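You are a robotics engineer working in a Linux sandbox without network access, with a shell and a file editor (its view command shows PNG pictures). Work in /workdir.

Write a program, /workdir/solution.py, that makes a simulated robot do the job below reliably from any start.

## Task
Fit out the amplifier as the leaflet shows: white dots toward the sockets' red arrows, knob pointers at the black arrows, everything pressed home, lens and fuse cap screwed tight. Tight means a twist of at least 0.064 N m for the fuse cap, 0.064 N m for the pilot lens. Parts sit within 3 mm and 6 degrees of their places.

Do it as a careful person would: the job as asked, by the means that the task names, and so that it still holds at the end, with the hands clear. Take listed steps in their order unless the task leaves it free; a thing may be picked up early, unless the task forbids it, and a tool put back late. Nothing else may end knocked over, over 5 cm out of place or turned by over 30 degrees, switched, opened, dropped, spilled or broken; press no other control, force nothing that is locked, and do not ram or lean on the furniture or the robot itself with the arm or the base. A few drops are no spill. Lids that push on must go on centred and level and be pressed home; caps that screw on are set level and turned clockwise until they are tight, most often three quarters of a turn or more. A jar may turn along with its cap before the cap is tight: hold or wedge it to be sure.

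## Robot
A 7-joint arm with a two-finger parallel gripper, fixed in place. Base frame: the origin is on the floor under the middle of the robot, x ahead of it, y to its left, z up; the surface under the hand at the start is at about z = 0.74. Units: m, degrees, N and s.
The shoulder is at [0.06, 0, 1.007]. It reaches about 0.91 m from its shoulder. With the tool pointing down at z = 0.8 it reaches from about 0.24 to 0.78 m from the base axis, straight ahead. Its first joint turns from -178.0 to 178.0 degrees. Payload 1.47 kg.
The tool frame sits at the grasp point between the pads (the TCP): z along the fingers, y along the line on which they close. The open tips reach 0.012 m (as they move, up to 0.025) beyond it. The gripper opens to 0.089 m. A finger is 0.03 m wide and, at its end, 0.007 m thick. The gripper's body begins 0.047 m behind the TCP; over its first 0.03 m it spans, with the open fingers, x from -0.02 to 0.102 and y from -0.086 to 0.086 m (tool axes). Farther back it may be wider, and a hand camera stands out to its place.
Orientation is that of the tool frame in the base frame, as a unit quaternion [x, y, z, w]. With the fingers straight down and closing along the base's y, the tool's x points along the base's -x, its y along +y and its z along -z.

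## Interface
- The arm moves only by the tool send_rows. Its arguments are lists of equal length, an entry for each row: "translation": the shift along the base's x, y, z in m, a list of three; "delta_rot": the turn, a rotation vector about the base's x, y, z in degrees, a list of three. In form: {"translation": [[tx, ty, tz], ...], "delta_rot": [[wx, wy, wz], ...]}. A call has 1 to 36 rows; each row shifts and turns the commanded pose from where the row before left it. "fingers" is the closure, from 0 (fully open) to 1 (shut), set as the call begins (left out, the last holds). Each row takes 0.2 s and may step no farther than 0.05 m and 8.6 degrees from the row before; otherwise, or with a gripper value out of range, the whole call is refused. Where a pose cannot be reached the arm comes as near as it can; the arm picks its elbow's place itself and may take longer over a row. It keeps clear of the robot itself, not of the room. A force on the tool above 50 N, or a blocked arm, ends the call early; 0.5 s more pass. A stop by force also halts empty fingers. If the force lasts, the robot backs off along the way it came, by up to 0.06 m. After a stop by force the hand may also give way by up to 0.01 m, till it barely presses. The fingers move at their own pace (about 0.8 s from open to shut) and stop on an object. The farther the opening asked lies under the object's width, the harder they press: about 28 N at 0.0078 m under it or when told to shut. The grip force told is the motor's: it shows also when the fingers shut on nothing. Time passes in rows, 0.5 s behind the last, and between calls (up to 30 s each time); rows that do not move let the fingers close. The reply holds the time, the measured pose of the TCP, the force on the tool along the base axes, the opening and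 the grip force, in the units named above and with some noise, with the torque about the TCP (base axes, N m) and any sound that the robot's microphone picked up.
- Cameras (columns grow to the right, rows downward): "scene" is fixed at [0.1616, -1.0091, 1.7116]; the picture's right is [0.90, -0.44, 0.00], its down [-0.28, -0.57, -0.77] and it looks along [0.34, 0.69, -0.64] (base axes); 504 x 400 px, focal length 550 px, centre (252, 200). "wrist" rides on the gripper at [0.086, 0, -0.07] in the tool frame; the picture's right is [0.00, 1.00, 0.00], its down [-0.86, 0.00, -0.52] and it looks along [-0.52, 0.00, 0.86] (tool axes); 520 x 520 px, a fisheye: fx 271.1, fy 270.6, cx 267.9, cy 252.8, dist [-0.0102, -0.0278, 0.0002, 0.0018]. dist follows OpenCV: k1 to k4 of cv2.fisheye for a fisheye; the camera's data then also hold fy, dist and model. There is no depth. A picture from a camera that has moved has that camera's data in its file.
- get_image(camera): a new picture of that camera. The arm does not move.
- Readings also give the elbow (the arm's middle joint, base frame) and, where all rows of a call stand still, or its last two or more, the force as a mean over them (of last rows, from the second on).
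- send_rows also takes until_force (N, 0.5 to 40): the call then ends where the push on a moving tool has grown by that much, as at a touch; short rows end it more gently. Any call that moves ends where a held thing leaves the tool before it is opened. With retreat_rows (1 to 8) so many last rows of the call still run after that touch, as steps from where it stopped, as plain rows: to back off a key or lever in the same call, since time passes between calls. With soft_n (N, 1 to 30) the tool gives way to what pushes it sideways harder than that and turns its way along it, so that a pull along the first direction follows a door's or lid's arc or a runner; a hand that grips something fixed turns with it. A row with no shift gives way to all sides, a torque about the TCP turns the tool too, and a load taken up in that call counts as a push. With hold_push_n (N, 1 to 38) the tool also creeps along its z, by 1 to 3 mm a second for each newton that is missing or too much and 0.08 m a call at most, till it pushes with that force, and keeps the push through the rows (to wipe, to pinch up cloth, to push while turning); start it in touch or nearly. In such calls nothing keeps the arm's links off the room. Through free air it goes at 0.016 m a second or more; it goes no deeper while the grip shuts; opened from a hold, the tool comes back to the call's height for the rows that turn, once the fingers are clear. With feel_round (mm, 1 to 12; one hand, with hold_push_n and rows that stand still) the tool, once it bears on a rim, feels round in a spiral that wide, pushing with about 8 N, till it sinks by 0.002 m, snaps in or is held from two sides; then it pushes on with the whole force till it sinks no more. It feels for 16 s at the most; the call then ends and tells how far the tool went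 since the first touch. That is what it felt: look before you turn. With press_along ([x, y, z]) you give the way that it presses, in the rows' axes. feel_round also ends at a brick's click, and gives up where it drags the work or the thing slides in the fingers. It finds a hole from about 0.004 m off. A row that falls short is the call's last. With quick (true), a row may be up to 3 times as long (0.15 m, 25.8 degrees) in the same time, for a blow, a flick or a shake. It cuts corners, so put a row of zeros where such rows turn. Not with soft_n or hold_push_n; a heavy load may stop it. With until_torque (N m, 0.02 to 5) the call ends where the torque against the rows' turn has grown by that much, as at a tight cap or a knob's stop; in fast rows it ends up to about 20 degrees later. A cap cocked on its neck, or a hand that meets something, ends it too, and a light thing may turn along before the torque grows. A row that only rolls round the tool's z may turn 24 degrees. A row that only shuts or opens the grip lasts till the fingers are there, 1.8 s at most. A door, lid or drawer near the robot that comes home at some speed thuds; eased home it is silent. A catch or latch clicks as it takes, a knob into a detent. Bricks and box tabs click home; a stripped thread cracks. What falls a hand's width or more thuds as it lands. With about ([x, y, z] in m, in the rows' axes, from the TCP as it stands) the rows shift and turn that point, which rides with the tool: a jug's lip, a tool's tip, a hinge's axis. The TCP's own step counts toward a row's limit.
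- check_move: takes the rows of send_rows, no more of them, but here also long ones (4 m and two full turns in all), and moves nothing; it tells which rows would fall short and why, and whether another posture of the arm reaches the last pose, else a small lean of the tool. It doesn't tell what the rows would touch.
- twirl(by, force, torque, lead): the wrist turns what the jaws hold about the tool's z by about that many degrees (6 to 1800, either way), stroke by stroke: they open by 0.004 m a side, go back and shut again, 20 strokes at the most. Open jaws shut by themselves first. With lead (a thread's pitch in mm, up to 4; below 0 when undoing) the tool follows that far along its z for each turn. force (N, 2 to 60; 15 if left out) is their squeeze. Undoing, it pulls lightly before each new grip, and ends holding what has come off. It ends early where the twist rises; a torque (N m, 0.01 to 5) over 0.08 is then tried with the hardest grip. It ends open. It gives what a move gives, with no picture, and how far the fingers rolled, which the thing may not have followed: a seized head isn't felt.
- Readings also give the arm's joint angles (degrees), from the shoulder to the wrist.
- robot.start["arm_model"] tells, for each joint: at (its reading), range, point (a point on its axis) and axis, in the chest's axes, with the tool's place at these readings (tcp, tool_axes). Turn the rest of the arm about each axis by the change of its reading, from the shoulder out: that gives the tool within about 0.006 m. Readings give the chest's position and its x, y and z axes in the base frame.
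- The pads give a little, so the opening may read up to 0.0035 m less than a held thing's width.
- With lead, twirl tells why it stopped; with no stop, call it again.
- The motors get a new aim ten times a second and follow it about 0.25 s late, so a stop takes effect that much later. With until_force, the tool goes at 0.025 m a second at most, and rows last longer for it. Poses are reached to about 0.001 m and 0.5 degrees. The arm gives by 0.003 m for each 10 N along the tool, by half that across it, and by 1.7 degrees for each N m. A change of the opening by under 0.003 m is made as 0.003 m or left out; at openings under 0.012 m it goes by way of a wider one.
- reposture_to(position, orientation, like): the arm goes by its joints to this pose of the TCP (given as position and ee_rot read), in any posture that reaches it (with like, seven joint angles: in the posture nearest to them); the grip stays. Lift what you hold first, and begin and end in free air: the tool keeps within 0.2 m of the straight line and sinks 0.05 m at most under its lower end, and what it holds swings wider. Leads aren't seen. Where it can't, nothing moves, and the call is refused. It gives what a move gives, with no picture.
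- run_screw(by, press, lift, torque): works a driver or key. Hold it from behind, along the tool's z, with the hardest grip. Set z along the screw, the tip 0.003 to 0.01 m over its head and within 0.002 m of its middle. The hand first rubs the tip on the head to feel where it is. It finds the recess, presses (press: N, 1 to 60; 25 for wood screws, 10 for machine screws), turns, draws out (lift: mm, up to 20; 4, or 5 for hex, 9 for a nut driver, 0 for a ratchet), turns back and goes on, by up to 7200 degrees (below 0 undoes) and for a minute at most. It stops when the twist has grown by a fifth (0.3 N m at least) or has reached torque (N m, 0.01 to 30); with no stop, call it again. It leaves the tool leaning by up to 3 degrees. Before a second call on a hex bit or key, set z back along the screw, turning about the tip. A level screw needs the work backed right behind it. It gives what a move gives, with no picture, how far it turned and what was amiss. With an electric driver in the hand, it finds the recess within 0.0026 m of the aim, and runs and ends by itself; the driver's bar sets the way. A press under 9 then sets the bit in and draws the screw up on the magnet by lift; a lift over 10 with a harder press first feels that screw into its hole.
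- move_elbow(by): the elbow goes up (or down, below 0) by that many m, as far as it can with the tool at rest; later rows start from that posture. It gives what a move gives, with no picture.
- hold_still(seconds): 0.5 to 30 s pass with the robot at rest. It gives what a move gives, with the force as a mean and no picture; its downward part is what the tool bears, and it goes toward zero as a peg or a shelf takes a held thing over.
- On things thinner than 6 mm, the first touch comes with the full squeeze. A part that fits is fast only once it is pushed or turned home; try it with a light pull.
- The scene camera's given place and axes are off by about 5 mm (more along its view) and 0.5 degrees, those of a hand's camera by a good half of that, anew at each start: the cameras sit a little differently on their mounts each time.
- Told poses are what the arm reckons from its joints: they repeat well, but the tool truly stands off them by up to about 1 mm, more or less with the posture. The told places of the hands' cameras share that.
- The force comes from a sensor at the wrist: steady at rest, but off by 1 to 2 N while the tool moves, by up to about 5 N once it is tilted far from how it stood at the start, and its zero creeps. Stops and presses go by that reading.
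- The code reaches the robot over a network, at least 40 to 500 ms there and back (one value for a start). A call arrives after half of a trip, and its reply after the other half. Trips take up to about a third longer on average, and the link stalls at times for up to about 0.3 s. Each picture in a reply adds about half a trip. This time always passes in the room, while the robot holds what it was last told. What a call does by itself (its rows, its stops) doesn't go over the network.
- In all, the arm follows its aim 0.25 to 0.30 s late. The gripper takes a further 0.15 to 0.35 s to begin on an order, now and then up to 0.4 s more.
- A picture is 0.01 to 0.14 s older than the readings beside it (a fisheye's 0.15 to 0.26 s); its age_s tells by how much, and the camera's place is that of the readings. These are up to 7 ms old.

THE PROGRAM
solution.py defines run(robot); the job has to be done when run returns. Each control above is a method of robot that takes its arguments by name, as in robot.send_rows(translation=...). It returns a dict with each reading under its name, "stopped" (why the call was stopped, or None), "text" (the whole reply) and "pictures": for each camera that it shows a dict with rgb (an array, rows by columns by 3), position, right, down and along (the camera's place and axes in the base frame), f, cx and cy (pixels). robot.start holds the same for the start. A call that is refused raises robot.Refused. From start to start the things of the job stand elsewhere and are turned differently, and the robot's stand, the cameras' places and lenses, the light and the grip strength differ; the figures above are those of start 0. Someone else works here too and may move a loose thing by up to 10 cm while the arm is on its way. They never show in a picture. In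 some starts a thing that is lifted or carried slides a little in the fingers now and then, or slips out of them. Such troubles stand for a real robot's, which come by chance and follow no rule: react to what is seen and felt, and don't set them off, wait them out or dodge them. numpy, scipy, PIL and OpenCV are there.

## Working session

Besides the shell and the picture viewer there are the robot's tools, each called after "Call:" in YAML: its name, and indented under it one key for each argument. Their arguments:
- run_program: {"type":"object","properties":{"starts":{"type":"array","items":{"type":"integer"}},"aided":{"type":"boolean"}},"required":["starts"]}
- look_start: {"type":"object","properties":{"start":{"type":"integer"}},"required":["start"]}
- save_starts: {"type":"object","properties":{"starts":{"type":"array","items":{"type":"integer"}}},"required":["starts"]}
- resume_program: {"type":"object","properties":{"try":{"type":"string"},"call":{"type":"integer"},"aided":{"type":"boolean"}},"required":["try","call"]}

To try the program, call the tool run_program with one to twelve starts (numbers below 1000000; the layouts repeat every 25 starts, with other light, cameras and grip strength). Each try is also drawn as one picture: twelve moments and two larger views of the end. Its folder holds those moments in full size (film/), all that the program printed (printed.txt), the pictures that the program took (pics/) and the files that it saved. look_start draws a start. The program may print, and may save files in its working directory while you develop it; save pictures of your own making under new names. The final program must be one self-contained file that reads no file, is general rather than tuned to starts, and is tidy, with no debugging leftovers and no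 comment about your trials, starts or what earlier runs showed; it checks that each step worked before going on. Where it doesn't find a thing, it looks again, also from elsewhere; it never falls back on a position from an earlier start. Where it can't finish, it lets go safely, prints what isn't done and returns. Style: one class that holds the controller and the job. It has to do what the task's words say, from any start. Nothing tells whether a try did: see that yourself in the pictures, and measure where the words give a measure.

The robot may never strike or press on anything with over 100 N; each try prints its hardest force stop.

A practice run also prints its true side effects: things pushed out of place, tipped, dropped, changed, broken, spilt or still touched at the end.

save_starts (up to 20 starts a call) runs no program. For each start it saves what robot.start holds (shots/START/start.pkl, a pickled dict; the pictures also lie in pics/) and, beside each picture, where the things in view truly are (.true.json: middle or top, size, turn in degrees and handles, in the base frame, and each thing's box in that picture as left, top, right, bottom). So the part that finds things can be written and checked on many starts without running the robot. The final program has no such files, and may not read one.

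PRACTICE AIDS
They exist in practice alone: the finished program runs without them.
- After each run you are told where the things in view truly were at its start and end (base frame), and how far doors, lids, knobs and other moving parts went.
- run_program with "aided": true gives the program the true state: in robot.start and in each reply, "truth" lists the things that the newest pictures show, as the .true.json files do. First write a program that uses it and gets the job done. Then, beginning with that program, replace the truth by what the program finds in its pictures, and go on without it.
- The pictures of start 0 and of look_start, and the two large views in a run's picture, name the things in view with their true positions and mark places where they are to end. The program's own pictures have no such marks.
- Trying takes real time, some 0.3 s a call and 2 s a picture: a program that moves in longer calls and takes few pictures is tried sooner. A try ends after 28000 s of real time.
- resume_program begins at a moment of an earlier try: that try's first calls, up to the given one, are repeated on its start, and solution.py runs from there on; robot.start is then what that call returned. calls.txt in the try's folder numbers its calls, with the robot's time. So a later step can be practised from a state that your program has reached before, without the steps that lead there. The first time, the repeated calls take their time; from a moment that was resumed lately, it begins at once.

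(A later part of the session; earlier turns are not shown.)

```bash
cd /workdir; cat src/70_skills.py src/80_job.py src/dev.py; cat exp/m5.py
```

```text
    # ------------------------------------------------------------------------------ skills

    def take(self, part, hop):
        """Grips a part as planned and lifts it."""
        kind, hold, width = part.kind, part.kind.holds[hop.hold], part.kind.widths[hop.hold]
        tool = hop.start @ hold
        standoff = tool @ pose(-STANDOFF * Z)
        self.hop, hop.part = hop, part
        self.approach(tool, standoff, self.solids(), kind.opening)
        self.confirm(part)
        if self.move(tool, step=5, until_force=7):
            if np.linalg.norm((self.tool() - tool)[:3, 3]) > 3.5:
                self.move(standoff)
                raise RuntimeError(f"the fingers met something on their way to the {kind.name}")
            self.shift(Z)
        self.grip(width - 9)
        if abs(self.width() + 1 - width) > min(4.5, width / 2):
            self.grip(kind.opening)
            self.move(standoff)
            raise RuntimeError(f"the fingers missed the {kind.name}")
        self.in_hand = pose((invert(self.tool()) @ tool)[:3, 3] * [1, 0, 1]) @ invert(hold)
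        self.held, self.held_width, part.at = part, self.width(), None
        self.load = np.c_[apply(self.in_hand, kind.skin), np.full(len(kind.skin), 2.0)]
        self.heard.discard("snap")
        if self.shift(40 * Z, step=5, until_force=15):
            self.check_hold()
            raise RuntimeError(f"the {kind.name} didn't come free")
        self.check_hold()

    def confirm(self, part):
        """Makes sure from the standoff that a part still lies where it was seen."""
        view = self.snap()
        self.hide([view], part)
        quality, at = self.refine(part.kind, part.at, [view], self.support(part), (2, 2, 2, 2, 2, 0))
        centre = middle(part.kind, part.at)
        off = np.linalg.norm(np.cross(middle(part.kind, at) - centre, unit(centre - view.pose[:3, 3])))
        self.dbg = quality, off
        if part.forfeits[self.hop.hold] == part.kind.forfeits[self.hop.hold] and (quality < 0.2 or off > 5):
            raise RuntimeError(f"the {part.kind.name} has been moved")

    def check_hold(self):
        """Notes where a part that has slipped out will have landed."""
        if self.width() < self.held_width - 3:
            part, at = self.held, self.tool() @ self.in_hand
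            part.at = pose((self.ground(middle(part.kind, at)) - apply(at, part.kind.skin)[:, 2].min()) * Z) @ at
            self.held, self.load = None, np.zeros((0, 4))
            raise RuntimeError(f"the {part.kind.name} slipped out of the fingers")

    def above(self, goal):
        """How far the held part is above a pose."""
        return (self.tool() @ self.in_hand - goal)[2, 3]

    def lower(self, goal, entry):
        """Carries the held part over a pose and lowers it till it touches, which it may from the entry height on."""
        tool = goal @ invert(self.in_hand)
        self.approach(tool, pose((entry + 28) * Z) @ tool, self.solids())
        self.check_hold()
        if not self.move(pose((entry + 4) * Z) @ tool, step=5, until_force=5):
            self.move(pose(-6 * Z) @ tool, step=1.2, until_force=4)
        self.check_hold()

    def seat(self, goal, entry, rim):
        """Lowers the held part into its place; while it lands higher than the rim height, tries again a little aside."""
        tool = goal @ invert(self.in_hand)
        across = unit(tool[:3, 1] * [1, 1, 0])
        self.lower(goal, entry)
        for lengthways, sideways in PROBES:
            height = self.above(goal)
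            if height < rim:
                return
            aside = pose(lengthways * np.cross(Z, across) + sideways * across) @ tool
            heights = np.linspace(height + 4, -6, min(int(height / 1.2) + 8, 30))
            self.follow(np.concatenate([[pose(4 * Z) @ self.aim], pose(np.outer(heights, Z)) @ aside]), until_force=4)
            self.check_hold()
        if self.above(goal) > rim:
            raise RuntimeError(f"the {self.held.kind.name} didn't go into its place")

    def let_go(self, at):
        """Opens the fingers round the held part, which is then at that pose, and draws back."""
        part = self.held
        self.grip(part.kind.opening)
        part.at, self.held, self.load = at, None, np.zeros((0, 4))
        self.move(self.aim @ pose(-STANDOFF * Z), step=10)

    def set_down(self, at):
        """Puts the held part down: a standing valve in its ring, anything else on the ground."""
        kind = self.held.kind
        if (kind.keyed or kind in (GUARD, FUSE)) and lean(at[:3, 2]) < 1:
            self.seat(at, 13 if kind.round else 26, 6)
        else:
            self.lower(at, 4)
        self.let_go(at)

    def nudge(self, part):
        """Rolls or pushes a part that the fingers can't get round a little way into the open."""
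        tool, shift = self.plan_nudge(part, self.solids(part)) if part.kind.round else (None, None)
        if tool is None:
            raise RuntimeError(f"no way to take the {part.kind.name}")
        self.approach(tool, pose(45 * Z) @ tool, self.solids(), 0)
        if not self.move(pose(8 * Z) @ tool, step=5, until_force=4):
            self.move(pose(-3 * Z) @ tool, step=0.8, until_force=2.5)
        if abs(unit(shift) @ part.at[:3, 2]) < 0.3:
            self.shift(shift, step=1.2, still=3, hold_push_n=4, press_along=[0, 0, -1])
        else:
            self.shift(shift, step=1.6, until_force=8)
            self.shift(-2 * unit(shift))
        self.shift(6 * Z, step=1)
        self.shift(40 * Z)

    def twist(self, axis, degrees, step=5.0, **options):
        """Turns the hand about an upright axis."""
        angles = np.linspace(0, degrees, int(np.clip(np.ceil(abs(degrees) / step), 1, 36)) + 1)[1:]
        return self.follow(pose(axis) @ turn(Z, angles) @ pose(-axis) @ self.aim, **options)

    def torque(self, axis):
        """The torque on the tool about an upright axis."""
        force = self.rest()
        return self.reading["moment"][2] + np.cross(self.tool()[:3, 3] - axis, force)[2] / 1000

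    def press(self, point, forces=()):
        """Touches a point from above with the shut fingertips, and presses on it harder and harder till it snaps.

        Tells how far above the point the tips came to rest.
        """
        solids = [solid for solid in self.solids() if distance(point[None] - 2 * Z, [solid])[0] > 0]
        slant, roll = grid((0, 10, 20), np.arange(0, 360, 15))
        outward = unit((point - self.shoulder) * [1, 1, 0])
        tools = along(point, np.tan(np.radians(slant))[:, None] * outward - Z, level(roll)) @ pose(-fingertips(0) * Z)
        tool = tools[(self.ease(pose(6 * Z) @ tools, 0, solids) + slant).argmin()]
        self.approach(tool, pose(25 * Z) @ tool, self.solids(), 0)
        if not self.move(pose(7 * Z) @ tool, step=5, until_force=5):
            self.move(pose(-8 * Z) @ tool, step=0.6, until_force=3)
        for force in forces:
            self.shift(-22 * Z, step=1, until_force=force)
            if "snap" in self.heard:
                break
        height = (self.tool() - tool)[2, 3]
        self.move(pose(25 * Z) @ tool, step=10)
        return height

    # ------------------------------------------------------------------------------ fetching a part

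    def examine(self, part):
        views = self.locate(part)
        if part.kind is SHIELD:
            self.find_open_end(part)
        return views

    def plan_stand(self, part):
        solids = self.solids(part)
        hop = self.plan_hop(part, *self.stands(part, solids), solids)
        hop.final = False
        return hop

    def make_room(self, part):
        """Moves a neighbour that keeps the fingers from a part, or else nudges the part itself."""
        kind = part.kind
        tools = (part.at @ kind.rolls)[:, None] @ kind.holds
        for other in self.parts:
            if other is part or other.fitted or other.at is None:
                continue
            if distance(apply(other.at, other.kind.skin), placed(part.at, kind.solids), 60).min() < 50:
                if np.isfinite(self.ease(tools, kind.opening, self.solids(part, other)).min()) and np.isfinite(self.plan_stand(other).cost):
                    self.examine(other)
                    hop = self.plan_stand(other)
                    if np.isfinite(hop.cost):
                        self.take(other, hop)
                        return self.set_down(hop.end)
        self.nudge(part)

    def fetch(self, part, goal):
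        """Takes a part in a hold that suits its place, after standing it up or giving it room where need be."""
        kind, moved = part.kind, False
        for _ in range(10):
            views = self.examine(part)
            solids = self.solids(part)
            if kind in (GUARD, FUSE):
                hop = self.plan_hop(part, goal @ kind.rolls, lean(-kind.holds[:, :3, 2]) / 20, solids)
            elif lean(part.at[:3, 2]) < 8:
                if kind.keyed:
                    self.find_dot(part)
                elif kind is KNOB:
                    part.at = along(part.at[:3, 3], Z, sum(level(self.pointer_in(view, part.at)) for view in views))
                hop = (self.plan_screw if kind in (CAP, LENS) else self.plan_fit)(part, goal, solids)
                if not np.isfinite(hop.least):
                    raise RuntimeError(f"the hand can't reach the {kind.name}'s place")
                if not np.isfinite(hop.cost) or (hop.cost > hop.least + 4 and not moved):
                    other = self.plan_stand(part)
                    hop, moved = other if np.isfinite(other.cost) else hop, True
            else:
                hop = self.plan_stand(part)
            if not np.isfinite(hop.cost):
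                self.make_room(part)
                continue
            self.take(part, hop)
            if hop.final:
                return hop
            self.set_down(hop.end)
        raise RuntimeError(f"the {kind.name} couldn't be taken the right way")

    # ------------------------------------------------------------------------------ the steps

    def press_home(self, part):
        height = self.press(apply(part.at, part.kind.height * Z), (20, 31, 40))
        if not -4 < height < (3 if "snap" in self.heard else 1.5):
            raise RuntimeError(f"the {part.kind.name} isn't home")

    def push_on(self, part, goal, entry, rim):
        """Sets a valve, the capacitor, a shield or the guard in its place and presses it home."""
        self.seat(self.fetch(part, goal).end, entry, rim)
        self.shift(-20 * Z, step=1, until_force=10)
        self.let_go(goal)
        self.press_home(part)

    def insert_fuse(self, part, goal, entry, rim):
        self.seat(self.fetch(part, goal).end, entry, rim)
        self.let_go(goal)
        if abs(self.press(apply(goal, FUSE.height * Z))) > 3.5:
            raise RuntimeError("the fuse isn't in its holder")

    def screw_on(self, part, goal, entry, rim):
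        hop = self.fetch(part, goal)
        self.lower(hop.end, entry)
        self.drive(part, goal, hop)

    def drive(self, part, goal, hop):
        axis, width = goal[:3, 3], part.kind.widths[hop.hold]
        log("DRIVE", self.above(goal))
        for stroke in range(14):
            start, zero = self.aim, self.torque(axis)
            stopped = self.twist(axis, -hop.stroke, hold_push_n=5, press_along=[0, 0, -1], until_torque=0.1)
            twist = self.torque(axis) - zero
            turned = wrap(heading((self.tool() @ invert(start))[:, 0]))
            log("STROKE", stroke, "turned %.0f twist %.3f zero %.3f above %.2f" % (turned, twist, zero, self.above(goal)), self.reading["force"])
            if stopped and twist > 0.08:
                break
            self.grip(part.kind.opening)
            self.aim = self.tool()
            self.twist(axis, -turned, step=8)
            self.grip(width - 9)
        self.let_go(goal)

    def fit_knob(self, part, goal, entry, rim):
        """Sets a knob on its shaft, turns it till its pointer is right and presses it home."""
        hop = self.fetch(part, goal)
        self.seat(hop.end, entry, rim)
        tool = self.aim
        self.let_go(goal)
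        for _ in range(4):
            view = self.look(apply(goal, KNOB.height * Z), 130, self.solids())
            error = wrap(self.pointer_in(view, goal) - heading(goal[:3, 0]))
            log("POINTER", error, truth_of(self, KNOB, goal[:3, 3]))
            if abs(error) < 2.5:
                return self.press_home(part)
            self.approach(tool, tool @ pose(-STANDOFF * Z), self.solids(), KNOB.opening)
            self.move(pose(Z) @ tool, step=5, until_force=5)
            self.grip(KNOB.widths[0] - 9)
            self.twist(goal[:3, 3], -np.clip(error, -15, 15), step=2, until_torque=0.1)
            self.grip(KNOB.opening)
            self.move(self.aim @ pose(-STANDOFF * Z), step=10)
        raise RuntimeError("a knob's pointer isn't at its arrow")

    # ------------------------------------------------------------------------------ the job

    def steps(self):
        """The leaflet's steps: the kind of part, its pose on the chassis, how it is fitted, and two heights above that pose.

        From the first of them on the part may touch; below the second it has found its way in.
        """
        valves = zip((RECTIFIER, CAPACITOR, PREAMP, PREAMP, POWER, POWER), SOCKETS)
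        return ([(kind, pose((*place, VALVE_FOOT)) @ HALF_TURN, self.push_on, 13, 7) for kind, place in valves]
                + [(SHIELD, pose((*place, 805)), self.push_on, 72, 8) for place in SOCKETS[2:4]]
                + [(GUARD, pose((*np.mean(BUSHES, 0), 803)) @ turn(Z, 90), self.push_on, 50, 9),
                   (FUSE, pose((*HOLDER, 806)), self.insert_fuse, 19, 12),
                   (LENS, pose((*LAMP, 808)), self.screw_on, 12, 9),
                   (CAP, pose((*HOLDER, 818)), self.screw_on, 22, 16)]
                + [(KNOB, pose((*place, 806)), self.fit_knob, 15, 8) for place in SHAFTS])

    def recover(self):
        """Frees the hand after a step has gone wrong; a part that it holds goes back to where it came from."""
        self.rest()
        self.aim = self.tool()
        if self.hop is not None:
            holds = self.hop.part.kind.holds
            self.hop.part.forfeits += 1.5 * (holds[:, :3, 2] @ holds[self.hop.hold, :3, 2] > 0.99)
        if self.held is not None:
            try:
                self.check_hold()
                self.shift(70 * Z, step=5, until_force=25)
                self.check_hold()
                self.set_down(self.hop.start)
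            except RuntimeError:
                if self.held is not None:
                    self.shift(-150 * Z, step=4, until_force=4)
                    self.let_go(self.tool() @ self.in_hand)
        self.shift(30 * Z, step=5, until_force=15)
        self.hop = None

    def carry_out(self, kind, place, method, entry, rim):
        """Does one step, with whichever loose part of its kind is handiest, and tries again where it goes wrong."""
        parts = [part for part in self.parts if part.kind is kind and not part.fitted]
        parts.sort(key=lambda part: 200 if part.at is None else lean(part.at[:3, 2]))
        for attempt in range(6):
            part = parts[0]
            try:
                self.check_chassis()
                method(part, self.amp @ place, entry, rim)
            except (RuntimeError, self.robot.Refused) as trouble:
                print(f"{trouble}; trying again")
                self.recover()
                if attempt % 2 and (part.at is None or np.linalg.norm((part.at - self.amp @ place)[:3, 3]) > 30):
                    parts.append(parts.pop(0))
            else:
                part.fitted, self.hop = True, None
                return True
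        return False

    def work(self):
        self.find_kit()
        self.survey()
        for step in self.steps():
            if not self.carry_out(*step):
                print("not done:", step[0].name)
                return

import pickle, time, os, traceback
np.set_printoptions(precision=1, suppress=True, linewidth=200)
cv2.setNumThreads(1)
def log(*a):
    with open('log.txt', 'a') as f: print(*a, file=f)
SKIP = ('clock', 'position', 'ee_rot', 'force', 'moment', 'grip_width', 'finger_force', 'joint angles', 'elbow', 'chest position', 'chest axes', "joints allow a turn about the tool's z of")
class Proxy:
    def __init__(s, robot):
        s.r = robot; s.start = robot.start; s.Refused = robot.Refused; s.n = 0; s.pics = 0; s.truth = robot.start.get('truth'); s.last = robot.start; s.job = None; s.known = {}
        pickle.dump(dict(robot.start), open('start.pkl', 'wb'))
    def __getattr__(s, name):
        f = getattr(s.r, name)
        def call(**k):
            try: o = f(**k)
            except s.Refused as e:
                log('   REFUSED', name, str(e)[:200]); raise
            s.n += 1
            if o.get('truth'): s.truth = o['truth']
            if name == 'get_image':
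                with open('views.pkl', 'ab') as g: pickle.dump((s.n, dict(o), {a: b for a, b in s.last.items() if a != 'pictures'}), g)
                log('   #%d pic%d %s' % (s.n, s.pics, k['camera'])); s.pics += 1
                for t in o.get('truth') or []:
                    c = 1000 * np.array(t['centre']); old = s.known.setdefault(t['name'], [])
                    if any(np.linalg.norm(c - x) < 2.5 for x in old): continue
                    if s.pics > 11 and t['name'] in list(TRUE.values()) + ['amplifier chassis']: log('MOVED', t['name'], K(s.job, c), 'tilt', t.get('tilt'), 'yaw', t.get('yaw'), 'call', s.n)
                    old.append(c)
                return o
            if 'position' in o: s.last = o
            extra = [x[:140] for x in o['text'].split('\n') if x.split(':')[0] not in SKIP and not x.startswith('mean force')]
            if name != 'hold_still' and 'position' in o:
                p = 1000 * np.array(o['position'])
                if s.job is not None and s.job.amp is not None: p = apply(invert(s.job.amp), p)
                opts = {a: (round(b, 3) if isinstance(b, float) else b) for a, b in k.items() if a not in ('translation', 'delta_rot', 'position', 'orientation', 'like')}
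                if name == 'reposture_to':
                    log('   #%d t%.0f swing K%s q%s dq%.0f' % (s.n, o['clock'], p.round(), np.round(o['joint angles']).astype(int), np.abs(np.array(o['joint angles']) - k['like']).max()), extra or '')
                else:
                    log('   #%d t%.0f %s K%s F%s w%.1f/%.0f' % (s.n, o['clock'], name[:5], p, np.array(o['force']), 1000 * o['grip_width'], o['finger_force']), opts or '', extra or '')
            return o
        return call

TRUE = {'capacitor': 'plug-in capacitor', 'rectifier': 'rectifier valve', 'preamp valve': 'preamp valve', 'power valve': 'power valve', 'shield': 'valve shield', 'guard': 'valve guard', 'fuse cap': 'fuse cap', 'lens': 'pilot lens', 'knob': 'pointer knob', 'fuse': 'cartridge fuse'}
def K(j, p): return apply(invert(j.amp), p)
def truth_of(j, kind, c):
    T = [t for t in (j.robot.truth or []) if t['name'] == TRUE[kind.name] or (kind is FUSE and 'cartridge' in t['name'])]
    if not T: return ''
    t = min(T, key=lambda t: np.linalg.norm(1000 * np.array(t['centre']) - c))
    return 'TRUE d%s tilt %s yaw %s ft %s' % (1000 * np.array(t['centre']) - c, t.get('tilt'), t.get('yaw'), t.get('foot_top_z'))
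def state(j):
    with open('state.pkl', 'ab') as g:
        pickle.dump(dict(n=j.robot.n, amp=j.amp, bench=j.bench, eye=j.eye, bare=j.bare, white=j.white, parts=[{a: b for a, b in vars(p).items() if a != 'kind'} for p in j.parts]), g)
def load_state(j, path, n):
    with open(path, 'rb') as g:
        while True:
            try: s = pickle.load(g)
            except EOFError: break
            if s['n'] <= n: best = s
    for a in ('amp', 'bench', 'eye', 'bare', 'white'): setattr(j, a, best[a])
    for p, d in zip(j.parts, best['parts']): vars(p).update(d)
def show(j, x):
    if isinstance(x, SimpleNamespace):
        if hasattr(x, 'kind'): return x.kind.name
        if hasattr(x, 'cost'): return 'hop(%.1f/%.1f %s)' % (x.cost, getattr(x, 'least', 0), 'final' if x.final else 'rest')
        return '.'
    if callable(x): return '.'
    if isinstance(x, np.ndarray): return str(K(j, x[:3, 3])) if x.shape == (4, 4) else (str(x) if x.size < 5 else '.')
    if isinstance(x, (float, np.floating)): return '%.2f' % x
    if isinstance(x, (list, tuple)): return '.'
    return str(x)
def traced(name):
    f = getattr(AmplifierJob, name)
    def g(j, *a, **k):
        t = time.process_time()
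        if name in ('push_on', 'insert_fuse', 'screw_on', 'fit_knob', 'take', 'survey', 'recover', 'nudge', 'make_room', 'drive'): log('>', name, *[show(j, x) for x in a], 'call', j.robot.n); state(j)
        try: o = f(j, *a, **k)
        except RuntimeError as e:
            log('!', name, e); raise
        extra = ''
        p = a[0] if a and hasattr(a[0], 'kind') else None
        if name in ('locate', 'find_dot') and p.at is not None:
            extra = 'K%s tilt %.0f head %.1f q%.2f ' % (K(j, middle(p.kind, p.at)), lean(p.at[:3, 2]), heading(p.at[:3, 0]), getattr(p, 'quality', 0)) + truth_of(j, p.kind, middle(p.kind, p.at))
        if name == 'confirm': extra = 'q%.2f off %.1f' % j.dbg
        if name in ('seat', 'lower') and j.held: extra = 'above %.1f' % j.above(a[0])
        if name == 'press': extra = str(j.heard)
        if name == 'plan_nudge': log('< plan_nudge', show(j, o[0]), o[1]); return o
        if name in ('push_on', 'insert_fuse', 'screw_on', 'fit_knob', 'take', 'recover', 'nudge', 'make_room', 'drive'): return o
        if name == 'dot_in': extra = '%s from %.0f c%.2f z%.1f' % (o[0] and round(float(o[0]), 1), o[1], *j.dbg[1:])
        if name == 'end_is_closed': extra = 'ratio %.2f facing %.2f' % j.dbg
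        if name.startswith('plan_'):
            h = p.kind.holds[o.hold]; extra = 'lean %d>%d end K%s' % (lean(-(o.start @ h)[:3, 2]), lean(-(o.end @ h)[:3, 2]), K(j, middle(p.kind, o.end)).round()) + ' pitch %d %s' % (lean(-h[:3, 2]), getattr(o, 'stroke', ''))
        if name == 'check_chassis': extra = '%s %.2f' % (j.amp[:3, 3], heading(j.amp[:, 0]))
        if name == 'survey': extra = ' '.join('%s%s' % (q.kind.name[:3], None if q.at is None else K(j, middle(q.kind, q.at))[:2].round().astype(int)) for q in j.parts if not q.fitted)
        log('<', name, '' if o is None or name == 'dot_in' else show(j, o), extra, 'cpu%.0f' % (time.process_time() - t) if time.process_time() - t > 2 else '')
        if name in ('locate', 'survey', 'find_dot', 'press'): state(j)
        return o
    setattr(AmplifierJob, name, g)
for _n in vars(AmplifierJob).copy():
    if _n in 'push_on insert_fuse screw_on fit_knob recover nudge make_room drive plan_nudge take press survey locate find_dot confirm dot_in plan_hop plan_fit check_chassis lower seat end_is_closed plan_screw'.split(): traced(_n)
def begin(robot):
    r = Proxy(robot); j = AmplifierJob(r); r.job = j
    return r, j
def one(j, kind): return [p for p in j.parts if p.kind is kind and not p.fitted][0]
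def check(j, p):
    j.look(middle(p.kind, p.at), 170, j.solids(), j.amp[:3, 0] - Z); log('END', p.kind.name, truth_of(j, p.kind, middle(p.kind, p.at)))

def probe(j, part, goal, hop):
    axis, width = goal[:3, 3], part.kind.widths[hop.hold]
    log('DRIVE', j.above(goal), hop.stroke)
    for i in range(8):
        j.twist(axis, -15, step=3, hold_push_n=4, press_along=[0, 0, -1]); t = j.torque(axis); h = j.above(goal); f = j.reading['force'][2]
        j.shift(1.5 * Z, step=0.5); g = j.rest()[2]; j.shift(-1.5 * Z, step=0.5)
        log('TURN %d above %.2f torque %.3f F %.1f pull %.1f' % (15 * i + 15, h, t, f, g))
    j.grip(part.kind.opening); j.aim = j.tool(); j.twist(axis, 120, step=8); j.grip(width - 9)
    real(j, part, goal, hop)
real = AmplifierJob.drive; AmplifierJob.drive = probe

def run(robot):
    r, j = begin(robot)
    try:
        j.find_kit(); pickle.dump((j.amp, j.eye), open('cal.pkl', 'wb'))
        log('KIT', j.amp[:3, 3], heading(j.amp[:, 0]))
        j.survey()
        S = j.steps()
        for s in S[9:13]:
            j.carry_out(*s); check(j, [p for p in j.parts if p.kind is s[0] and p.fitted][-1])
    except Exception:
        log(traceback.format_exc()[-700:])
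    state(j); log('CPU', time.process_time())
```

```bash
cd /workdir; ls runs/019_start7; grep -n "screw_on" runs/019_start7/log.txt | head; awk '/> screw_on lens/,/> screw_on fuse cap/' runs/019_start7/log.txt | cut -c1-200 | head -120
```

```text
cal.pkl
calls.txt
film
film.png
log.txt
pics
printed.txt
solution.py
start.pkl
state.pkl
views.pkl
73:> screw_on lens [-64. -50. 808.] 12 9 call 73
180:> screw_on fuse cap [ -64. -118.  818.] 22 16 call 189
> screw_on lens [-64. -50. 808.] 12 9 call 73
   #74 t131 swing K[ -30. -269.  861.] q[-20  13  -2 123 -26  35  89] dq2 
   #75 t132 swing K[ -43. -263.  815.] q[-20  18  -2 123 -26  35  88] dq2 
   #77 pic17 wrist
   #78 t134 swing K[ -28. -267.  861.] q[-20  13  -3 122 -26  36  88] dq0 
   #79 t136 swing K[ -43. -300.  839.] q[-34  26  -1 102  13  60  48] dq1 
   #81 pic18 wrist
< locate . K[ -43.  -325.6  757.5] tilt 0 head -99.8 q0.74 TRUE d[ 0.4 -0.9 -2. ] tilt 0 yaw 169.0 ft [0.748, 0.767] 
< plan_screw hop(5.3/3.7 final) lean 0>0 end K[-64. -50. 817.] pitch 0 120.0 
> take lens hop(5.3/3.7 final) call 81
   #82 t140 send_ K[ -42.8 -300.5  839.2] F[-0.7 -0.4 -0.1] w28.7/0 {'fingers': 0.676} 
   #83 t143 swing K[ -41. -326. 1182.] q[-32 -11   0 108   0  47  98] dq0 
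   #84 t145 swing K[ -43. -325.  824.] q[-31  24  -2 109   1  46  96] dq2 
   #86 pic19 wrist
< confirm  q0.63 off 0.4 
   #87 t149 send_ K[ -42.7 -325.4  775.1] F[-0.3 -0.1 -0.1] w28.7/0 {'until_force': 7} 
   #88 t151 send_ K[ -42.7 -325.4  775.1] F[-0.3 -0.1 -0.1] w20.7/28 {'fingers': 0.867} 
   #89 t153 send_ K[ -43.  -325.5  815. ] F[-0.2  0.1 -0.3] w20.7/28 {'until_force': 15} 
   #90 t156 swing K[ -16. -341.  973.] q[-29  10  -4 109   2  45  96] dq1 
   #91 t159 swing K[-64. -50. 875.] q[ -8   2   6 131   0  47 -13] dq6 
   #92 t161 send_ K[-64.1 -50.3 850.7] F[-0.3 -0.2 -0.2] w20.7/28 {'until_force': 5} 
   #93 t164 send_ K[-63.8 -50.2 840.8] F[-0.5 -0.3  0.5] w20.7/28 {'until_force': 4} ["stopped in row 12: the force on the tool changed by as much as was asked; the commanded pose now lies on the row'
< lower  above 5.7 
DRIVE 5.699708013122745 120.0
   #94 t166 send_ K[-62.7 -50.3 840.8] F[ 0.  -0.6  2.9] w20.7/28 {'hold_push_n': 4, 'press_along': [0, 0, -1]} 
   #96 t168 send_ K[-63.5 -50.1 841. ] F[ 0.4 -1.   2.3] w20.7/28  
   #98 t170 send_ K[-63.8 -49.9 841. ] F[-0.2  0.6  4.4] w20.7/28  
TURN 15 above 5.70 torque 0.009 F 3.1 pull 2.5
   #99 t172 send_ K[-63.7 -50.5 841. ] F[ 0.9 -0.1  3.7] w20.7/28 {'hold_push_n': 4, 'press_along': [0, 0, -1]} 
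   #101 t174 send_ K[-64.3 -50.6 841.1] F[-0.9 -0.2  3.1] w20.7/28  
   #103 t176 send_ K[-64.2 -50.5 841.1] F[-1.3 -0.2  4.9] w20.7/28  
TURN 30 above 5.90 torque 0.010 F 3.7 pull 3.0
   #104 t178 send_ K[-62.9 -50.7 841.1] F[ 0.8 -1.2  3.5] w20.7/28 {'hold_push_n': 4, 'press_along': [0, 0, -1]} 
   #106 t180 send_ K[-64.4 -51.1 841. ] F[-0.2  0.   0.4] w20.7/27  
   #108 t183 send_ K[-64.  -51.1 841. ] F[-0.3 -0.4  2.3] w20.7/28  
TURN 45 above 6.00 torque 0.019 F 3.7 pull -0.1
   #109 t184 send_ K[-63.  -51.4 841.1] F[1.2 0.3 3.1] w20.7/28 {'hold_push_n': 4, 'press_along': [0, 0, -1]} 
   #111 t187 send_ K[-63.7 -50.9 841.3] F[ 0.4 -1.   2.2] w20.7/28  
   #113 t189 send_ K[-63.8 -50.7 841.3] F[-1.1 -0.6  4.7] w20.7/28  
TURN 60 above 6.00 torque 0.011 F 3.5 pull 2.4
   #114 t190 send_ K[-64.3 -50.9 841.1] F[-0.4  0.6  4.8] w20.7/28 {'hold_push_n': 4, 'press_along': [0, 0, -1]} 
   #116 t193 send_ K[-64.8 -50.9 841.1] F[ 0.  -0.5  0.5] w20.7/27  
   #118 t195 send_ K[-64.3 -51.  841.1] F[-1.7 -0.1  4.3] w20.7/28  
TURN 75 above 6.00 torque 0.010 F 4.2 pull 0.0
   #119 t197 send_ K[-63.5 -51.6 841. ] F[ 0.9 -0.1  2.9] w20.7/28 {'hold_push_n': 4, 'press_along': [0, 0, -1]} 
   #121 t199 send_ K[-64.4 -51.4 840.9] F[ 0.7 -0.7  2.2] w20.7/27  
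   #123 t201 send_ K[-64.5 -51.3 840.9] F[-0.9 -0.3  4.4] w20.7/28  
TURN 90 above 5.90 torque 0.011 F 3.1 pull 2.4
   #124 t203 send_ K[-64.1 -50.9 840.9] F[1.2 0.  3.3] w20.7/28 {'hold_push_n': 4, 'press_along': [0, 0, -1]} 
   #126 t205 send_ K[-65.5 -51.5 840.9] F[-0.3  0.1  0.4] w20.7/28  
   #128 t208 send_ K[-64.9 -51.7 840.9] F[-1.9 -0.1  4.1] w20.7/28  
TURN 105 above 5.80 torque 0.021 F 3.6 pull 0.0
   #129 t209 send_ K[-64.2 -51.3 841. ] F[ 0.5 -0.1  2.9] w20.7/28 {'hold_push_n': 4, 'press_along': [0, 0, -1]} 
   #131 t211 send_ K[-64.7 -51.1 840.9] F[ 0.3 -1.   2.1] w20.7/28  
   #133 t214 send_ K[-64.7 -51.  840.9] F[-1.4 -0.6  4.7] w20.7/28  
TURN 120 above 5.90 torque 0.021 F 3.0 pull 2.3
   #134 t215 send_ K[-65.  -50.8 840.9] F[-0.4 -0.3 -0.4] w28.4/0 {'fingers': 0.676} 
   #135 t219 send_ K[-63.2 -51.  838.8] F[-0.5 -0.3 -0.3] w28.4/0  
   #136 t220 send_ K[-62.8 -49.6 841.3] F[-2.7  1.2  4.9] w20.4/22 {'fingers': 0.867} 
> drive lens [-64. -50. 808.] hop(5.3/3.7 final) call 136
DRIVE 6.199397408415621
   #138 t227 send_ K[-59.8 -50.5 842.3] F[6.8 0.7 5.3] w20.4/21 {'hold_push_n': 5, 'press_along': [0, 0, -1], 'until_torque': 0.1} 
STROKE 0 turned -120 twist 0.021 zero 0.003 above 7.40 [4.0, 0.5, 6.8]
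   #140 t230 send_ K[-60.2 -50.6 842.6] F[-0.3 -0.4 -0.3] w29.2/0 {'fingers': 0.676} 
   #141 t234 send_ K[-70.4 -47.1 836.3] F[-0.3 -0.1 -0.3] w29.2/0  
   #142 t235 send_ K[-70.  -47.4 837.3] F[ 0.1 -0.8  1.9] w23.6/28 {'fingers': 0.867} 
   #144 t244 send_ K[-58.7 -50.3 839. ] F[ 0.7 -0.8  0.6] w23.6/28 {'hold_push_n': 5, 'press_along': [0, 0, -1], 'until_torque': 0.1} ['stopped in row 22: the torque grew by the amount asked; the comm
STROKE 1 turned -106 twist -0.005 zero 0.014 above 3.80 [-0.2, -0.3, 0.3]
   #146 t246 send_ K[-58.7 -50.  838.8] F[-0.3 -0.2 -0.2] w28.4/0 {'fingers': 0.676} 
   #147 t250 send_ K[-65.7 -44.3 838.9] F[-0.3 -0.2  0.1] w28.4/0  
   #148 t251 send_ K[-65.  -44.8 839.6] F[ 1.1 -0.4  2. ] w21.6/26 {'fingers': 0.867} 
   #150 t261 send_ K[-58.7 -53.9 841.3] F[ 0.  -2.9  4.8] w21.3/24 {'hold_push_n': 5, 'press_along': [0, 0, -1], 'until_torque': 0.1} 
STROKE 2 turned -120 twist 0.004 zero 0.012 above 6.21 [-0.2, -2.6, 4.8]
   #152 t264 send_ K[-59.4 -54.  841.5] F[-0.2 -0.1 -0.2] w28.7/0 {'fingers': 0.676} 
   #153 t267 send_ K[-62.8 -41.8 839.2] F[-0.2  0.1 -0.1] w28.7/0  
   #154 t269 send_ K[-62.5 -42.  839.2] F[-0.2 -0.2 -0.1] w12.1/0 {'fingers': 0.867} 
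   #156 t277 send_ K[-58.  -52.  837.3] F[-0.2 -0.9  4.5] w12.1/0 {'hold_push_n': 5, 'press_along': [0, 0, -1], 'until_torque': 0.1} 
STROKE 3 turned -120 twist 0.012 zero 0.001 above 2.10 [-0.2, -1.0, 4.6]
   #158 t279 send_ K[-58.1 -51.9 837.3] F[-0.3  0.  -0.1] w28.7/0 {'fingers': 0.676} 
   #159 t283 send_ K[-66.8 -46.9 834. ] F[-2.2 -5.8 -0.1] w29.9/2  
   #160 t285 send_ K[-65.4 -54.  834.1] F[  2.6 -16.   -2.7] w15.1/8 {'fingers': 0.867} 
   #162 t291 send_ K[-64.2 -55.1 830.4] F[-2.7 -0.7  0.4] w12.8/3 {'hold_push_n': 5, 'press_along': [0, 0, -1], 'until_torque': 0.1} ['stopped in row 16: the torque grew by the amount asked; the comma
STROKE 4 turned -72 twist -0.030 zero 0.042 above -4.80 [-3.4, -0.7, 1.1]
   #164 t294 send_ K[-64.1 -55.1 830.4] F[-0.3  0.  -0.2] w28.7/0 {'fingers': 0.676} 
   #165 t297 send_ K[-57.9 -51.6 830.3] F[-0.4  0.2  0. ] w28.7/0  
   #166 t299 send_ K[-57.7 -53.4 830.5] F[ 2.1 -3.1  0.1] w12.8/16 {'fingers': 0.867} 
   #168 t302 send_ K[-58.2 -55.9 830.4] F[-0.9 -0.4  0.7] w12.8/16 {'hold_push_n': 5, 'press_along': [0, 0, -1], 'until_torque': 0.1} ['stopped in row 7: the torque grew by the amount asked; the comma
STROKE 5 turned -23 twist -0.066 zero 0.057 above -4.70 [-1.9, -1.3, 0.2]
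   #170 t305 send_ K[-58.1 -55.9 830.4] F[-0.2 -0.1  0. ] w28.7/0 {'fingers': 0.676} 
   #171 t306 send_ K[-56.  -53.  830.8] F[-0.2  0.1  0.2] w28.7/0  
   #172 t307 send_ K[-55.9 -53.1 830.8] F[ 0.1 -0.5  0.1] w12.8/3 {'fingers': 0.867} 
   #174 t309 send_ K[-55.7 -53.5 830.7] F[-0.2  0.1  0. ] w12.8/17 {'hold_push_n': 5, 'press_along': [0, 0, -1], 'until_torque': 0.1} ['stopped in row 3: the torque grew by the amount asked; the comma
STROKE 6 turned -3 twist 0.040 zero -0.031 above -4.40 [-0.6, 0.2, 0.0]
   #176 t312 send_ K[-55.6 -53.5 830.7] F[-0.2  0.3 -0.1] w28.7/0 {'fingers': 0.676} 
   #177 t312 send_ K[-55.3 -52.4 830.7] F[-0.2  0.1  0.1] w28.7/0  
   #178 t314 send_ K[-55.2 -52.7 830.7] F[ 0.  -0.9  0.1] w12.8/3 {'fingers': 0.867} 
   #180 t316 send_ K[-55.3 -52.8 830.7] F[-0.4  0.2  0.3] w12.8/17 {'hold_push_n': 5, 'press_along': [0, 0, -1], 'until_torque': 0.1} ['stopped in row 2: the torque grew by the amount asked; the comma
STROKE 7 turned -1 twist 0.104 zero -0.002 above -4.40 [-0.2, 0.3, 0.2]
   #182 t318 send_ K[-55.3 -52.8 830.7] F[-0.3  0.2  0.2] w28.7/0 {'fingers': 0.676} 
   #183 t320 send_ K[-55.5 -52.9 880.2] F[-0.2  0.1  0. ] w28.7/0  
   #184 t324 swing K[-60. -78. 914.] q[-12  -9   0 142  34  35 145] dq0 
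   #186 pic20 wrist
MOVED pilot lens [-39.5 -92.4 812.5] tilt 139 yaw -135.0 call 186
END lens TRUE d[ 24.5 -42.4  -5. ] tilt 139 yaw -135.0 ft [0.797, 0.83]
   #187 t327 swing K[-23.  54. 927.] q[ 15  15   0 104 -12  74 140] dq0 
   #189 pic21 wrist
< check_chassis  [564.3  31.    1.5] 0.00 
> screw_on fuse cap [ -64. -118.  818.] 22 16 call 189
```

```bash
cd /workdir; cat k.sh l.sh build.sh ed.py
```

```text
# k.sh run [from pattern] [width]: key events only
sh l.sh "$1" "${2:-.}" ${3:-190} | grep -vE "fingers'|Traceback|File \"|~~|\^\^|^ [a-z]|^$|^< take|^< (plug_in|fit_)" | grep -vE "^ #.*F\[[^]]*\] w[0-9./]* *($|\{'until_force': [0-9]*\} *(\[\"stopped in row [0-9]*: F\"\])? *$)" | sed -e "s/'press_along': \[0, 0, -1\]//" -e 's/the tool went since the first touch/went/' -e 's/stopped in row [0-9]*: F/F/'
# l.sh run [from-line pattern] [width]: log without swings and pictures
grep -v -E " swing K| pic[0-9]+ " runs/$1/log.txt | sed -n "/${2:-.}/,\$p" | sed -e 's/the force on the tool changed by as much as was asked[^"]*/F/' -e 's/  */ /g' | cut -c1-${3:-230}
#!/bin/sh
# build.sh [experiment file]: without one, the clean program
if [ -n "$1" ]; then cat src/[0-8]*.py src/dev.py "$1" > solution.py; else cat src/[0-9]*.py > solution.py; fi
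python3 -m py_compile solution.py && wc -l solution.py
def sub(f,a,b,n=1):
    f='/workdir/src/'+[x for x in __import__('os').listdir('/workdir/src') if x.startswith(f)][0]
    s=open(f).read();assert a in s,(f,a);open(f,'w').write(s.replace(a,b) if n==0 else s.replace(a,b,n))
def cut(f,a,b,new):
    f='/workdir/src/'+[x for x in __import__('os').listdir('/workdir/src') if x.startswith(f)][0]
    s=open(f).read();i=s.index(a);k=s.index(b,i+1) if b else len(s);open(f,'w').write(s[:i]+new+s[k:])
```

```bash
cd /workdir; ls shots/0 shots/0/pics; python3 -c "
import json
for t in json.load(open('shots/0/pics/000_wrist.true.json')):
    print(t) if any(k in t['name'] for k in ('lens','cap','chassis','lamp','fuse')) else None
" 2>&1 | cut -c1-900; cat runs/019_start7/printed.txt | head -30; grep -n "lens\|lamp" runs/0*/log.txt | grep -v locate | head -30 | cut -c1-200
```

```text
shots/0:
pics
start.pkl

shots/0/pics:
000_scene.json
000_scene.png
000_scene.true.json
000_wrist.json
000_wrist.png
000_wrist.true.json
Traceback (most recent call last):
  File "<string>", line 4, in <module>
    print(t) if any(k in t['name'] for k in ('lens','cap','chassis','lamp','fuse')) else None
                ~~~^^^^^^^^^^^^^^^^^^^^^^^^^^^^^^^^^^^^^^^^^^^^^^^^^^^^^^^^^^^^^^^^
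  File "<string>", line 4, in <genexpr>
    print(t) if any(k in t['name'] for k in ('lens','cap','chassis','lamp','fuse')) else None
                         ~^^^^^^^^
TypeError: string indices must be integers, not 'str'
runs/009_start1/log.txt:91:----- lens
runs/009_start1/log.txt:95:   TRUE pilot lens [0.518, -0.556, 0.757] -38.0 0 [0.748, 0.767] 
runs/009_start1/log.txt:98:   TRUE pilot lens [0.517, -0.555, 0.831] -37.0 0 [0.822, 0.841] 
runs/009_start1/log.txt:101:   TRUE pilot lens [0.503, -0.27, 0.835] -38.0 0 [0.826, 0.845] 
runs/009_start1/log.txt:103:   TRUE pilot lens [0.503, -0.27, 0.824] -38.0 0 [0.814, 0.833] 
runs/009_start1/log.txt:120:   TRUE pilot lens [0.536, -0.299, 0.813] 176.0 166 [0.801, 0.826] 
runs/009_start1/log.txt:137:   TRUE pilot lens [0.536, -0.299, 0.813] 176.0 166 [0.801, 0.826] 
runs/011_start14/log.txt:30:    todo = [th for th in things.values() if max(th['size']) < 0.15 and any(k in th['name'] for k in ('valve', 'capacitor', 'lens', 'knob', 'fuse'))]
runs/011_start15/log.txt:27:    todo = [th for th in things.values() if max(th['size']) < 0.15 and any(k in th['name'] for k in ('valve', 'capacitor', 'lens', 'knob', 'fuse'))]
runs/012_start0/log.txt:25:PART pilot lens [0.515, -0.381, 0.753]
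runs/012_start1/log.txt:25:PART pilot lens [0.518, -0.556, 0.757]
runs/012_start10/log.txt:25:PART pilot lens [0.513, -0.481, 0.753]
runs/012_start13/log.txt:36:PART pilot lens [0.506, -0.275, 0.757]
runs/012_start14/log.txt:85:PART pilot lens [0.674, 0.366, 0.757]
runs/012_start15/log.txt:30:PART pilot lens [0.224, -0.602, 0.757]
runs/012_start18/log.txt:25:PART pilot lens [0.47, -0.257, 0.757]
runs/012_start2/log.txt:25:PART pilot lens [0.576, -0.403, 0.75]
runs/012_start3/log.txt:25:PART pilot lens [0.504, -0.523, 0.754]
runs/012_start4/log.txt:26:PART pilot lens [0.492, -0.622, 0.75]
runs/012_start7/log.txt:30:PART pilot lens [0.522, -0.296, 0.757]
runs/012_start9/log.txt:25:PART pilot lens [0.523, -0.4, 0.749]
runs/016_start7/log.txt:265:> screw_on lens (-64, -50) 808 12 call 217
runs/016_start7/log.txt:279:> take lens hop(inf final) call 230
runs/019_start7/log.txt:73:> screw_on lens [-64. -50. 808.] 12 9 call 73
runs/019_start7/log.txt:82:> take lens hop(5.3/3.7 final) call 81
runs/019_start7/log.txt:132:> drive lens [-64. -50. 808.] hop(5.3/3.7 final) call 136
runs/019_start7/log.txt:175:MOVED pilot lens [-39.5 -92.4 812.5] tilt 139 yaw -135.0 call 186
runs/019_start7/log.txt:176:END lens TRUE d[ 24.5 -42.4  -5. ] tilt 139 yaw -135.0 ft [0.797, 0.83]
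runs/019_start7/log.txt:314:MOVED pilot lens [-37.3 -86.  812.5] tilt 138 yaw -90.0 call 338
```

```bash
cd /workdir; cat t_v.py; cat off.py; cat src/vt.py; ls runs; ls exp
```

```text
from t_det import *
# t_v.py run kind pics [size]: crops round the true place of a part
run='runs/'+sys.argv[1];j=restore(run);L=load_views(run);k=[x for x in KINDS if x.name.startswith(sys.argv[2])][0];ims=[]
for i in map(int,sys.argv[3].split(',')):
    v=view_of(j,L[i]);T=[t for t in v.truth if NAMES.get(t['name']) is k]
    if not T: ims.append(label(cv2.resize(v.rgb,(300,300)),i));continue
    t=min(T,key=lambda t:np.linalg.norm(1000*np.array(t['centre'])-v.pose[:3,3]));c=told(j,t)
    ims.append(label(draw(v,k,pose(c-k.height/2*Z),n=300) if t['tilt']<2 else billboard(v,c,1.5*k.height+20),i))
save(tile(ims,6))
import glob,sys,pickle,json,time,os
exec(''.join(open(f).read() for f in sorted(glob.glob('/workdir/src/[0-8]*.py'))))
np.set_printoptions(precision=1,suppress=True,linewidth=200)
cv2.setNumThreads(1)
class Fake:
    class Refused(Exception): pass
    def __init__(s,start): s.start=start
def load_views(run):
    out=[]
    with open(run+'/views.pkl','rb') as f:
        while True:
            try: out.append(pickle.load(f))
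            except EOFError: return out
def tile(ims,k):
    h=max(i.shape[0] for i in ims);w=max(i.shape[1] for i in ims)
    ims=[np.pad(i,((0,h-i.shape[0]),(0,w-i.shape[1]),(0,0))) for i in ims]
    while len(ims)%k: ims=ims+[np.zeros_like(ims[0])]
    return np.vstack([np.hstack(ims[i:i+k]) for i in range(0,len(ims),k)])
def label(im,t,y=14):
    im=np.ascontiguousarray(np.clip(im,0,255).astype(np.uint8));cv2.putText(im,str(t),(3,y),0,0.45,(255,255,0),1);return im
def save(im,name='a'): cv2.imwrite('/workdir/tmp/%s.png'%name,np.clip(im,0,255).astype(np.uint8)[:,:,::-1])
def restore(run):
    j=AmplifierJob(Fake(pickle.load(open(run+'/start.pkl','rb'))))
    if os.path.exists(run+'/cal.pkl'):
        j.amp,j.eye=pickle.load(open(run+'/cal.pkl','rb'));j.bench=j.amp
    return j
def view_of(j,rec):
    j.reading=rec[2];v=j.make_view(list(rec[1]['pictures'].values())[0]);v.truth=rec[1].get('truth');v.n=rec[0];return v
RUNS=sorted(glob.glob('/workdir/runs/012_start*'),key=lambda r:int(r.split('start')[1]))
def close_views(run):
    """[(truth, [views])] of a survey run"""
    j=restore(run);L=load_views(run);todo=pickle.load(open(run+'/todo.pkl','rb'));k=11;out=[]
    for t in todo:
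        if 'cartridge' in t['name']: continue
        n=2 if max(t['size'])>0.05 or 'lens' in t['name'] else 1
        out.append((t,[view_of(j,x) for x in L[k:k+n]]));k+=n
    return j,out
def billboard(v,c,size,n=300,up=None,ticks=0):
    d=unit(v.pose[:3,3]-c);f=along(c,d,v.pose[:3,1] if up is None else -np.asarray(up,float))
    P=plan_view(f,size/2,size/2,size/(n-1));px=project(v,P).astype(np.float32)
    im=label(cv2.remap(v.rgb,px[...,0],px[...,1],cv2.INTER_CUBIC),'')
    if ticks:
        for a in np.arange(-20,21)*ticks:
            for b in np.arange(-20,21)*ticks:
                cv2.circle(im,(int(round((n-1)*(.5+a/size))),int(round((n-1)*(.5+b/size)))),1,(255,0,0) if a==0 or b==0 else (0,255,0),-1)
    return im
import numpy as np,cv2,pickle
def proj(c,P):
    d=np.asarray(P,float)-c['position']
    x,y,z=d@c['right'],d@c['down'],d@c['along']
    if c.get('model')!='fisheye': return np.stack([c['f']*x/z+c['cx'],c['f']*y/z+c['cy']],-1)
    r=np.hypot(x,y)+1e-12;t=np.arctan2(r,z);k=c['dist'];t2=t*t
    s=t*(1+t2*(k[0]+t2*(k[1]+t2*(k[2]+t2*k[3]))))/r
    return np.stack([c['f']*x*s+c['cx'],c['fy']*y*s+c['cy']],-1)
def ray(c,uv):
    uv=np.asarray(uv,float)
    x=(uv[...,0]-c['cx'])/c['f'];y=(uv[...,1]-c['cy'])/c.get('fy',c['f'])
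    if c.get('model')=='fisheye':
        r=np.hypot(x,y)+1e-12;t=r.copy();k=c['dist']
        for _ in range(10):
            t2=t*t;t=r/(1+t2*(k[0]+t2*(k[1]+t2*(k[2]+t2*k[3]))))
        v=np.stack([x/r*np.sin(t),y/r*np.sin(t),np.cos(t)],-1)
    else:
        v=np.stack([x,y,np.ones_like(x)],-1);v/=np.linalg.norm(v,axis=-1,keepdims=True)
    return v@np.array([c['right'],c['down'],c['along']])
def plane(c,o,u,v,w,h,res):
    a=(np.arange(w)-(w-1)/2)*res;b=(np.arange(h)-(h-1)/2)*res
    P=np.asarray(o)+a[None,:,None]*np.asarray(u)+b[:,None,None]*np.asarray(v)
    m=proj(c,P).astype(np.float32)
    return cv2.remap(c['rgb'][:,:,::-1],m[...,0],m[...,1],cv2.INTER_CUBIC)
def crop(c,o,size=0.12,n=400,up=(0,0,1)):
    d=np.asarray(o)-c['position'];d/=np.linalg.norm(d)
    u=np.cross(d,up);u/=np.linalg.norm(u);v=np.cross(d,u)
    return plane(c,o,u,v,n,n,size/n)
def tile(ims,k):
    while len(ims)%k: ims=ims+[np.zeros_like(ims[0])]
    return np.vstack([np.hstack(ims[i:i+k]) for i in range(0,len(ims),k)])
def label(im,t):
    im=np.ascontiguousarray(im);cv2.putText(im,str(t),(3,14),0,0.5,(0,255,255),1);return im
def ticks(im,res,step=0.005,z0=0):
    im=np.ascontiguousarray(im);h,w=im.shape[:2]
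    for k in range(-40,41):
        X=int(round((w-1)/2+k*step/res));Y=int(round((h-1)/2-k*step/res))
        for j in range(-40,41):
            YY=int(round((h-1)/2-j*step/res))
            if 0<=X<w and 0<=YY<h: cv2.circle(im,(X,YY),1,(0,0,255) if k==0 or j==0 else (0,255,0),-1)
        if 0<=Y<h: cv2.putText(im,'%d'%round((z0+k*step)*1000),(1,Y+4),0,0.35,(0,255,255),1)
    return im
def side(c,o,size=0.05,n=320,step=0.005):
    d=np.asarray(o)-c['position'];d[2]=0;d/=np.linalg.norm(d)
    return ticks(plane(c,o,np.cross(d,[0,0,1]),[0,0,-1],n,n,size/n),size/n,step,o[2])
def top(c,o,size=0.05,n=320,step=0.005):
    return ticks(plane(c,o,[0,-1,0],[-1,0,0],n,n,size/n),size/n,step)
002_start1
004_start0
005_start0
005_start12
005_start5
006_start0
006_start12
007_start6
008_start12
009_start1
010_start0
011_start14
011_start15
012_start0
012_start1
012_start10
012_start13
012_start14
012_start15
012_start18
012_start2
012_start3
012_start4
012_start7
012_start9
013_start0
013_start7
014_start13
014_start7
014_start9
015_start7
015_start9
016_start7
017_start7
018_start7
019_start7
h1.py
m1.py
m2.py
m3.py
m4.py
m5.py
survey.py
```

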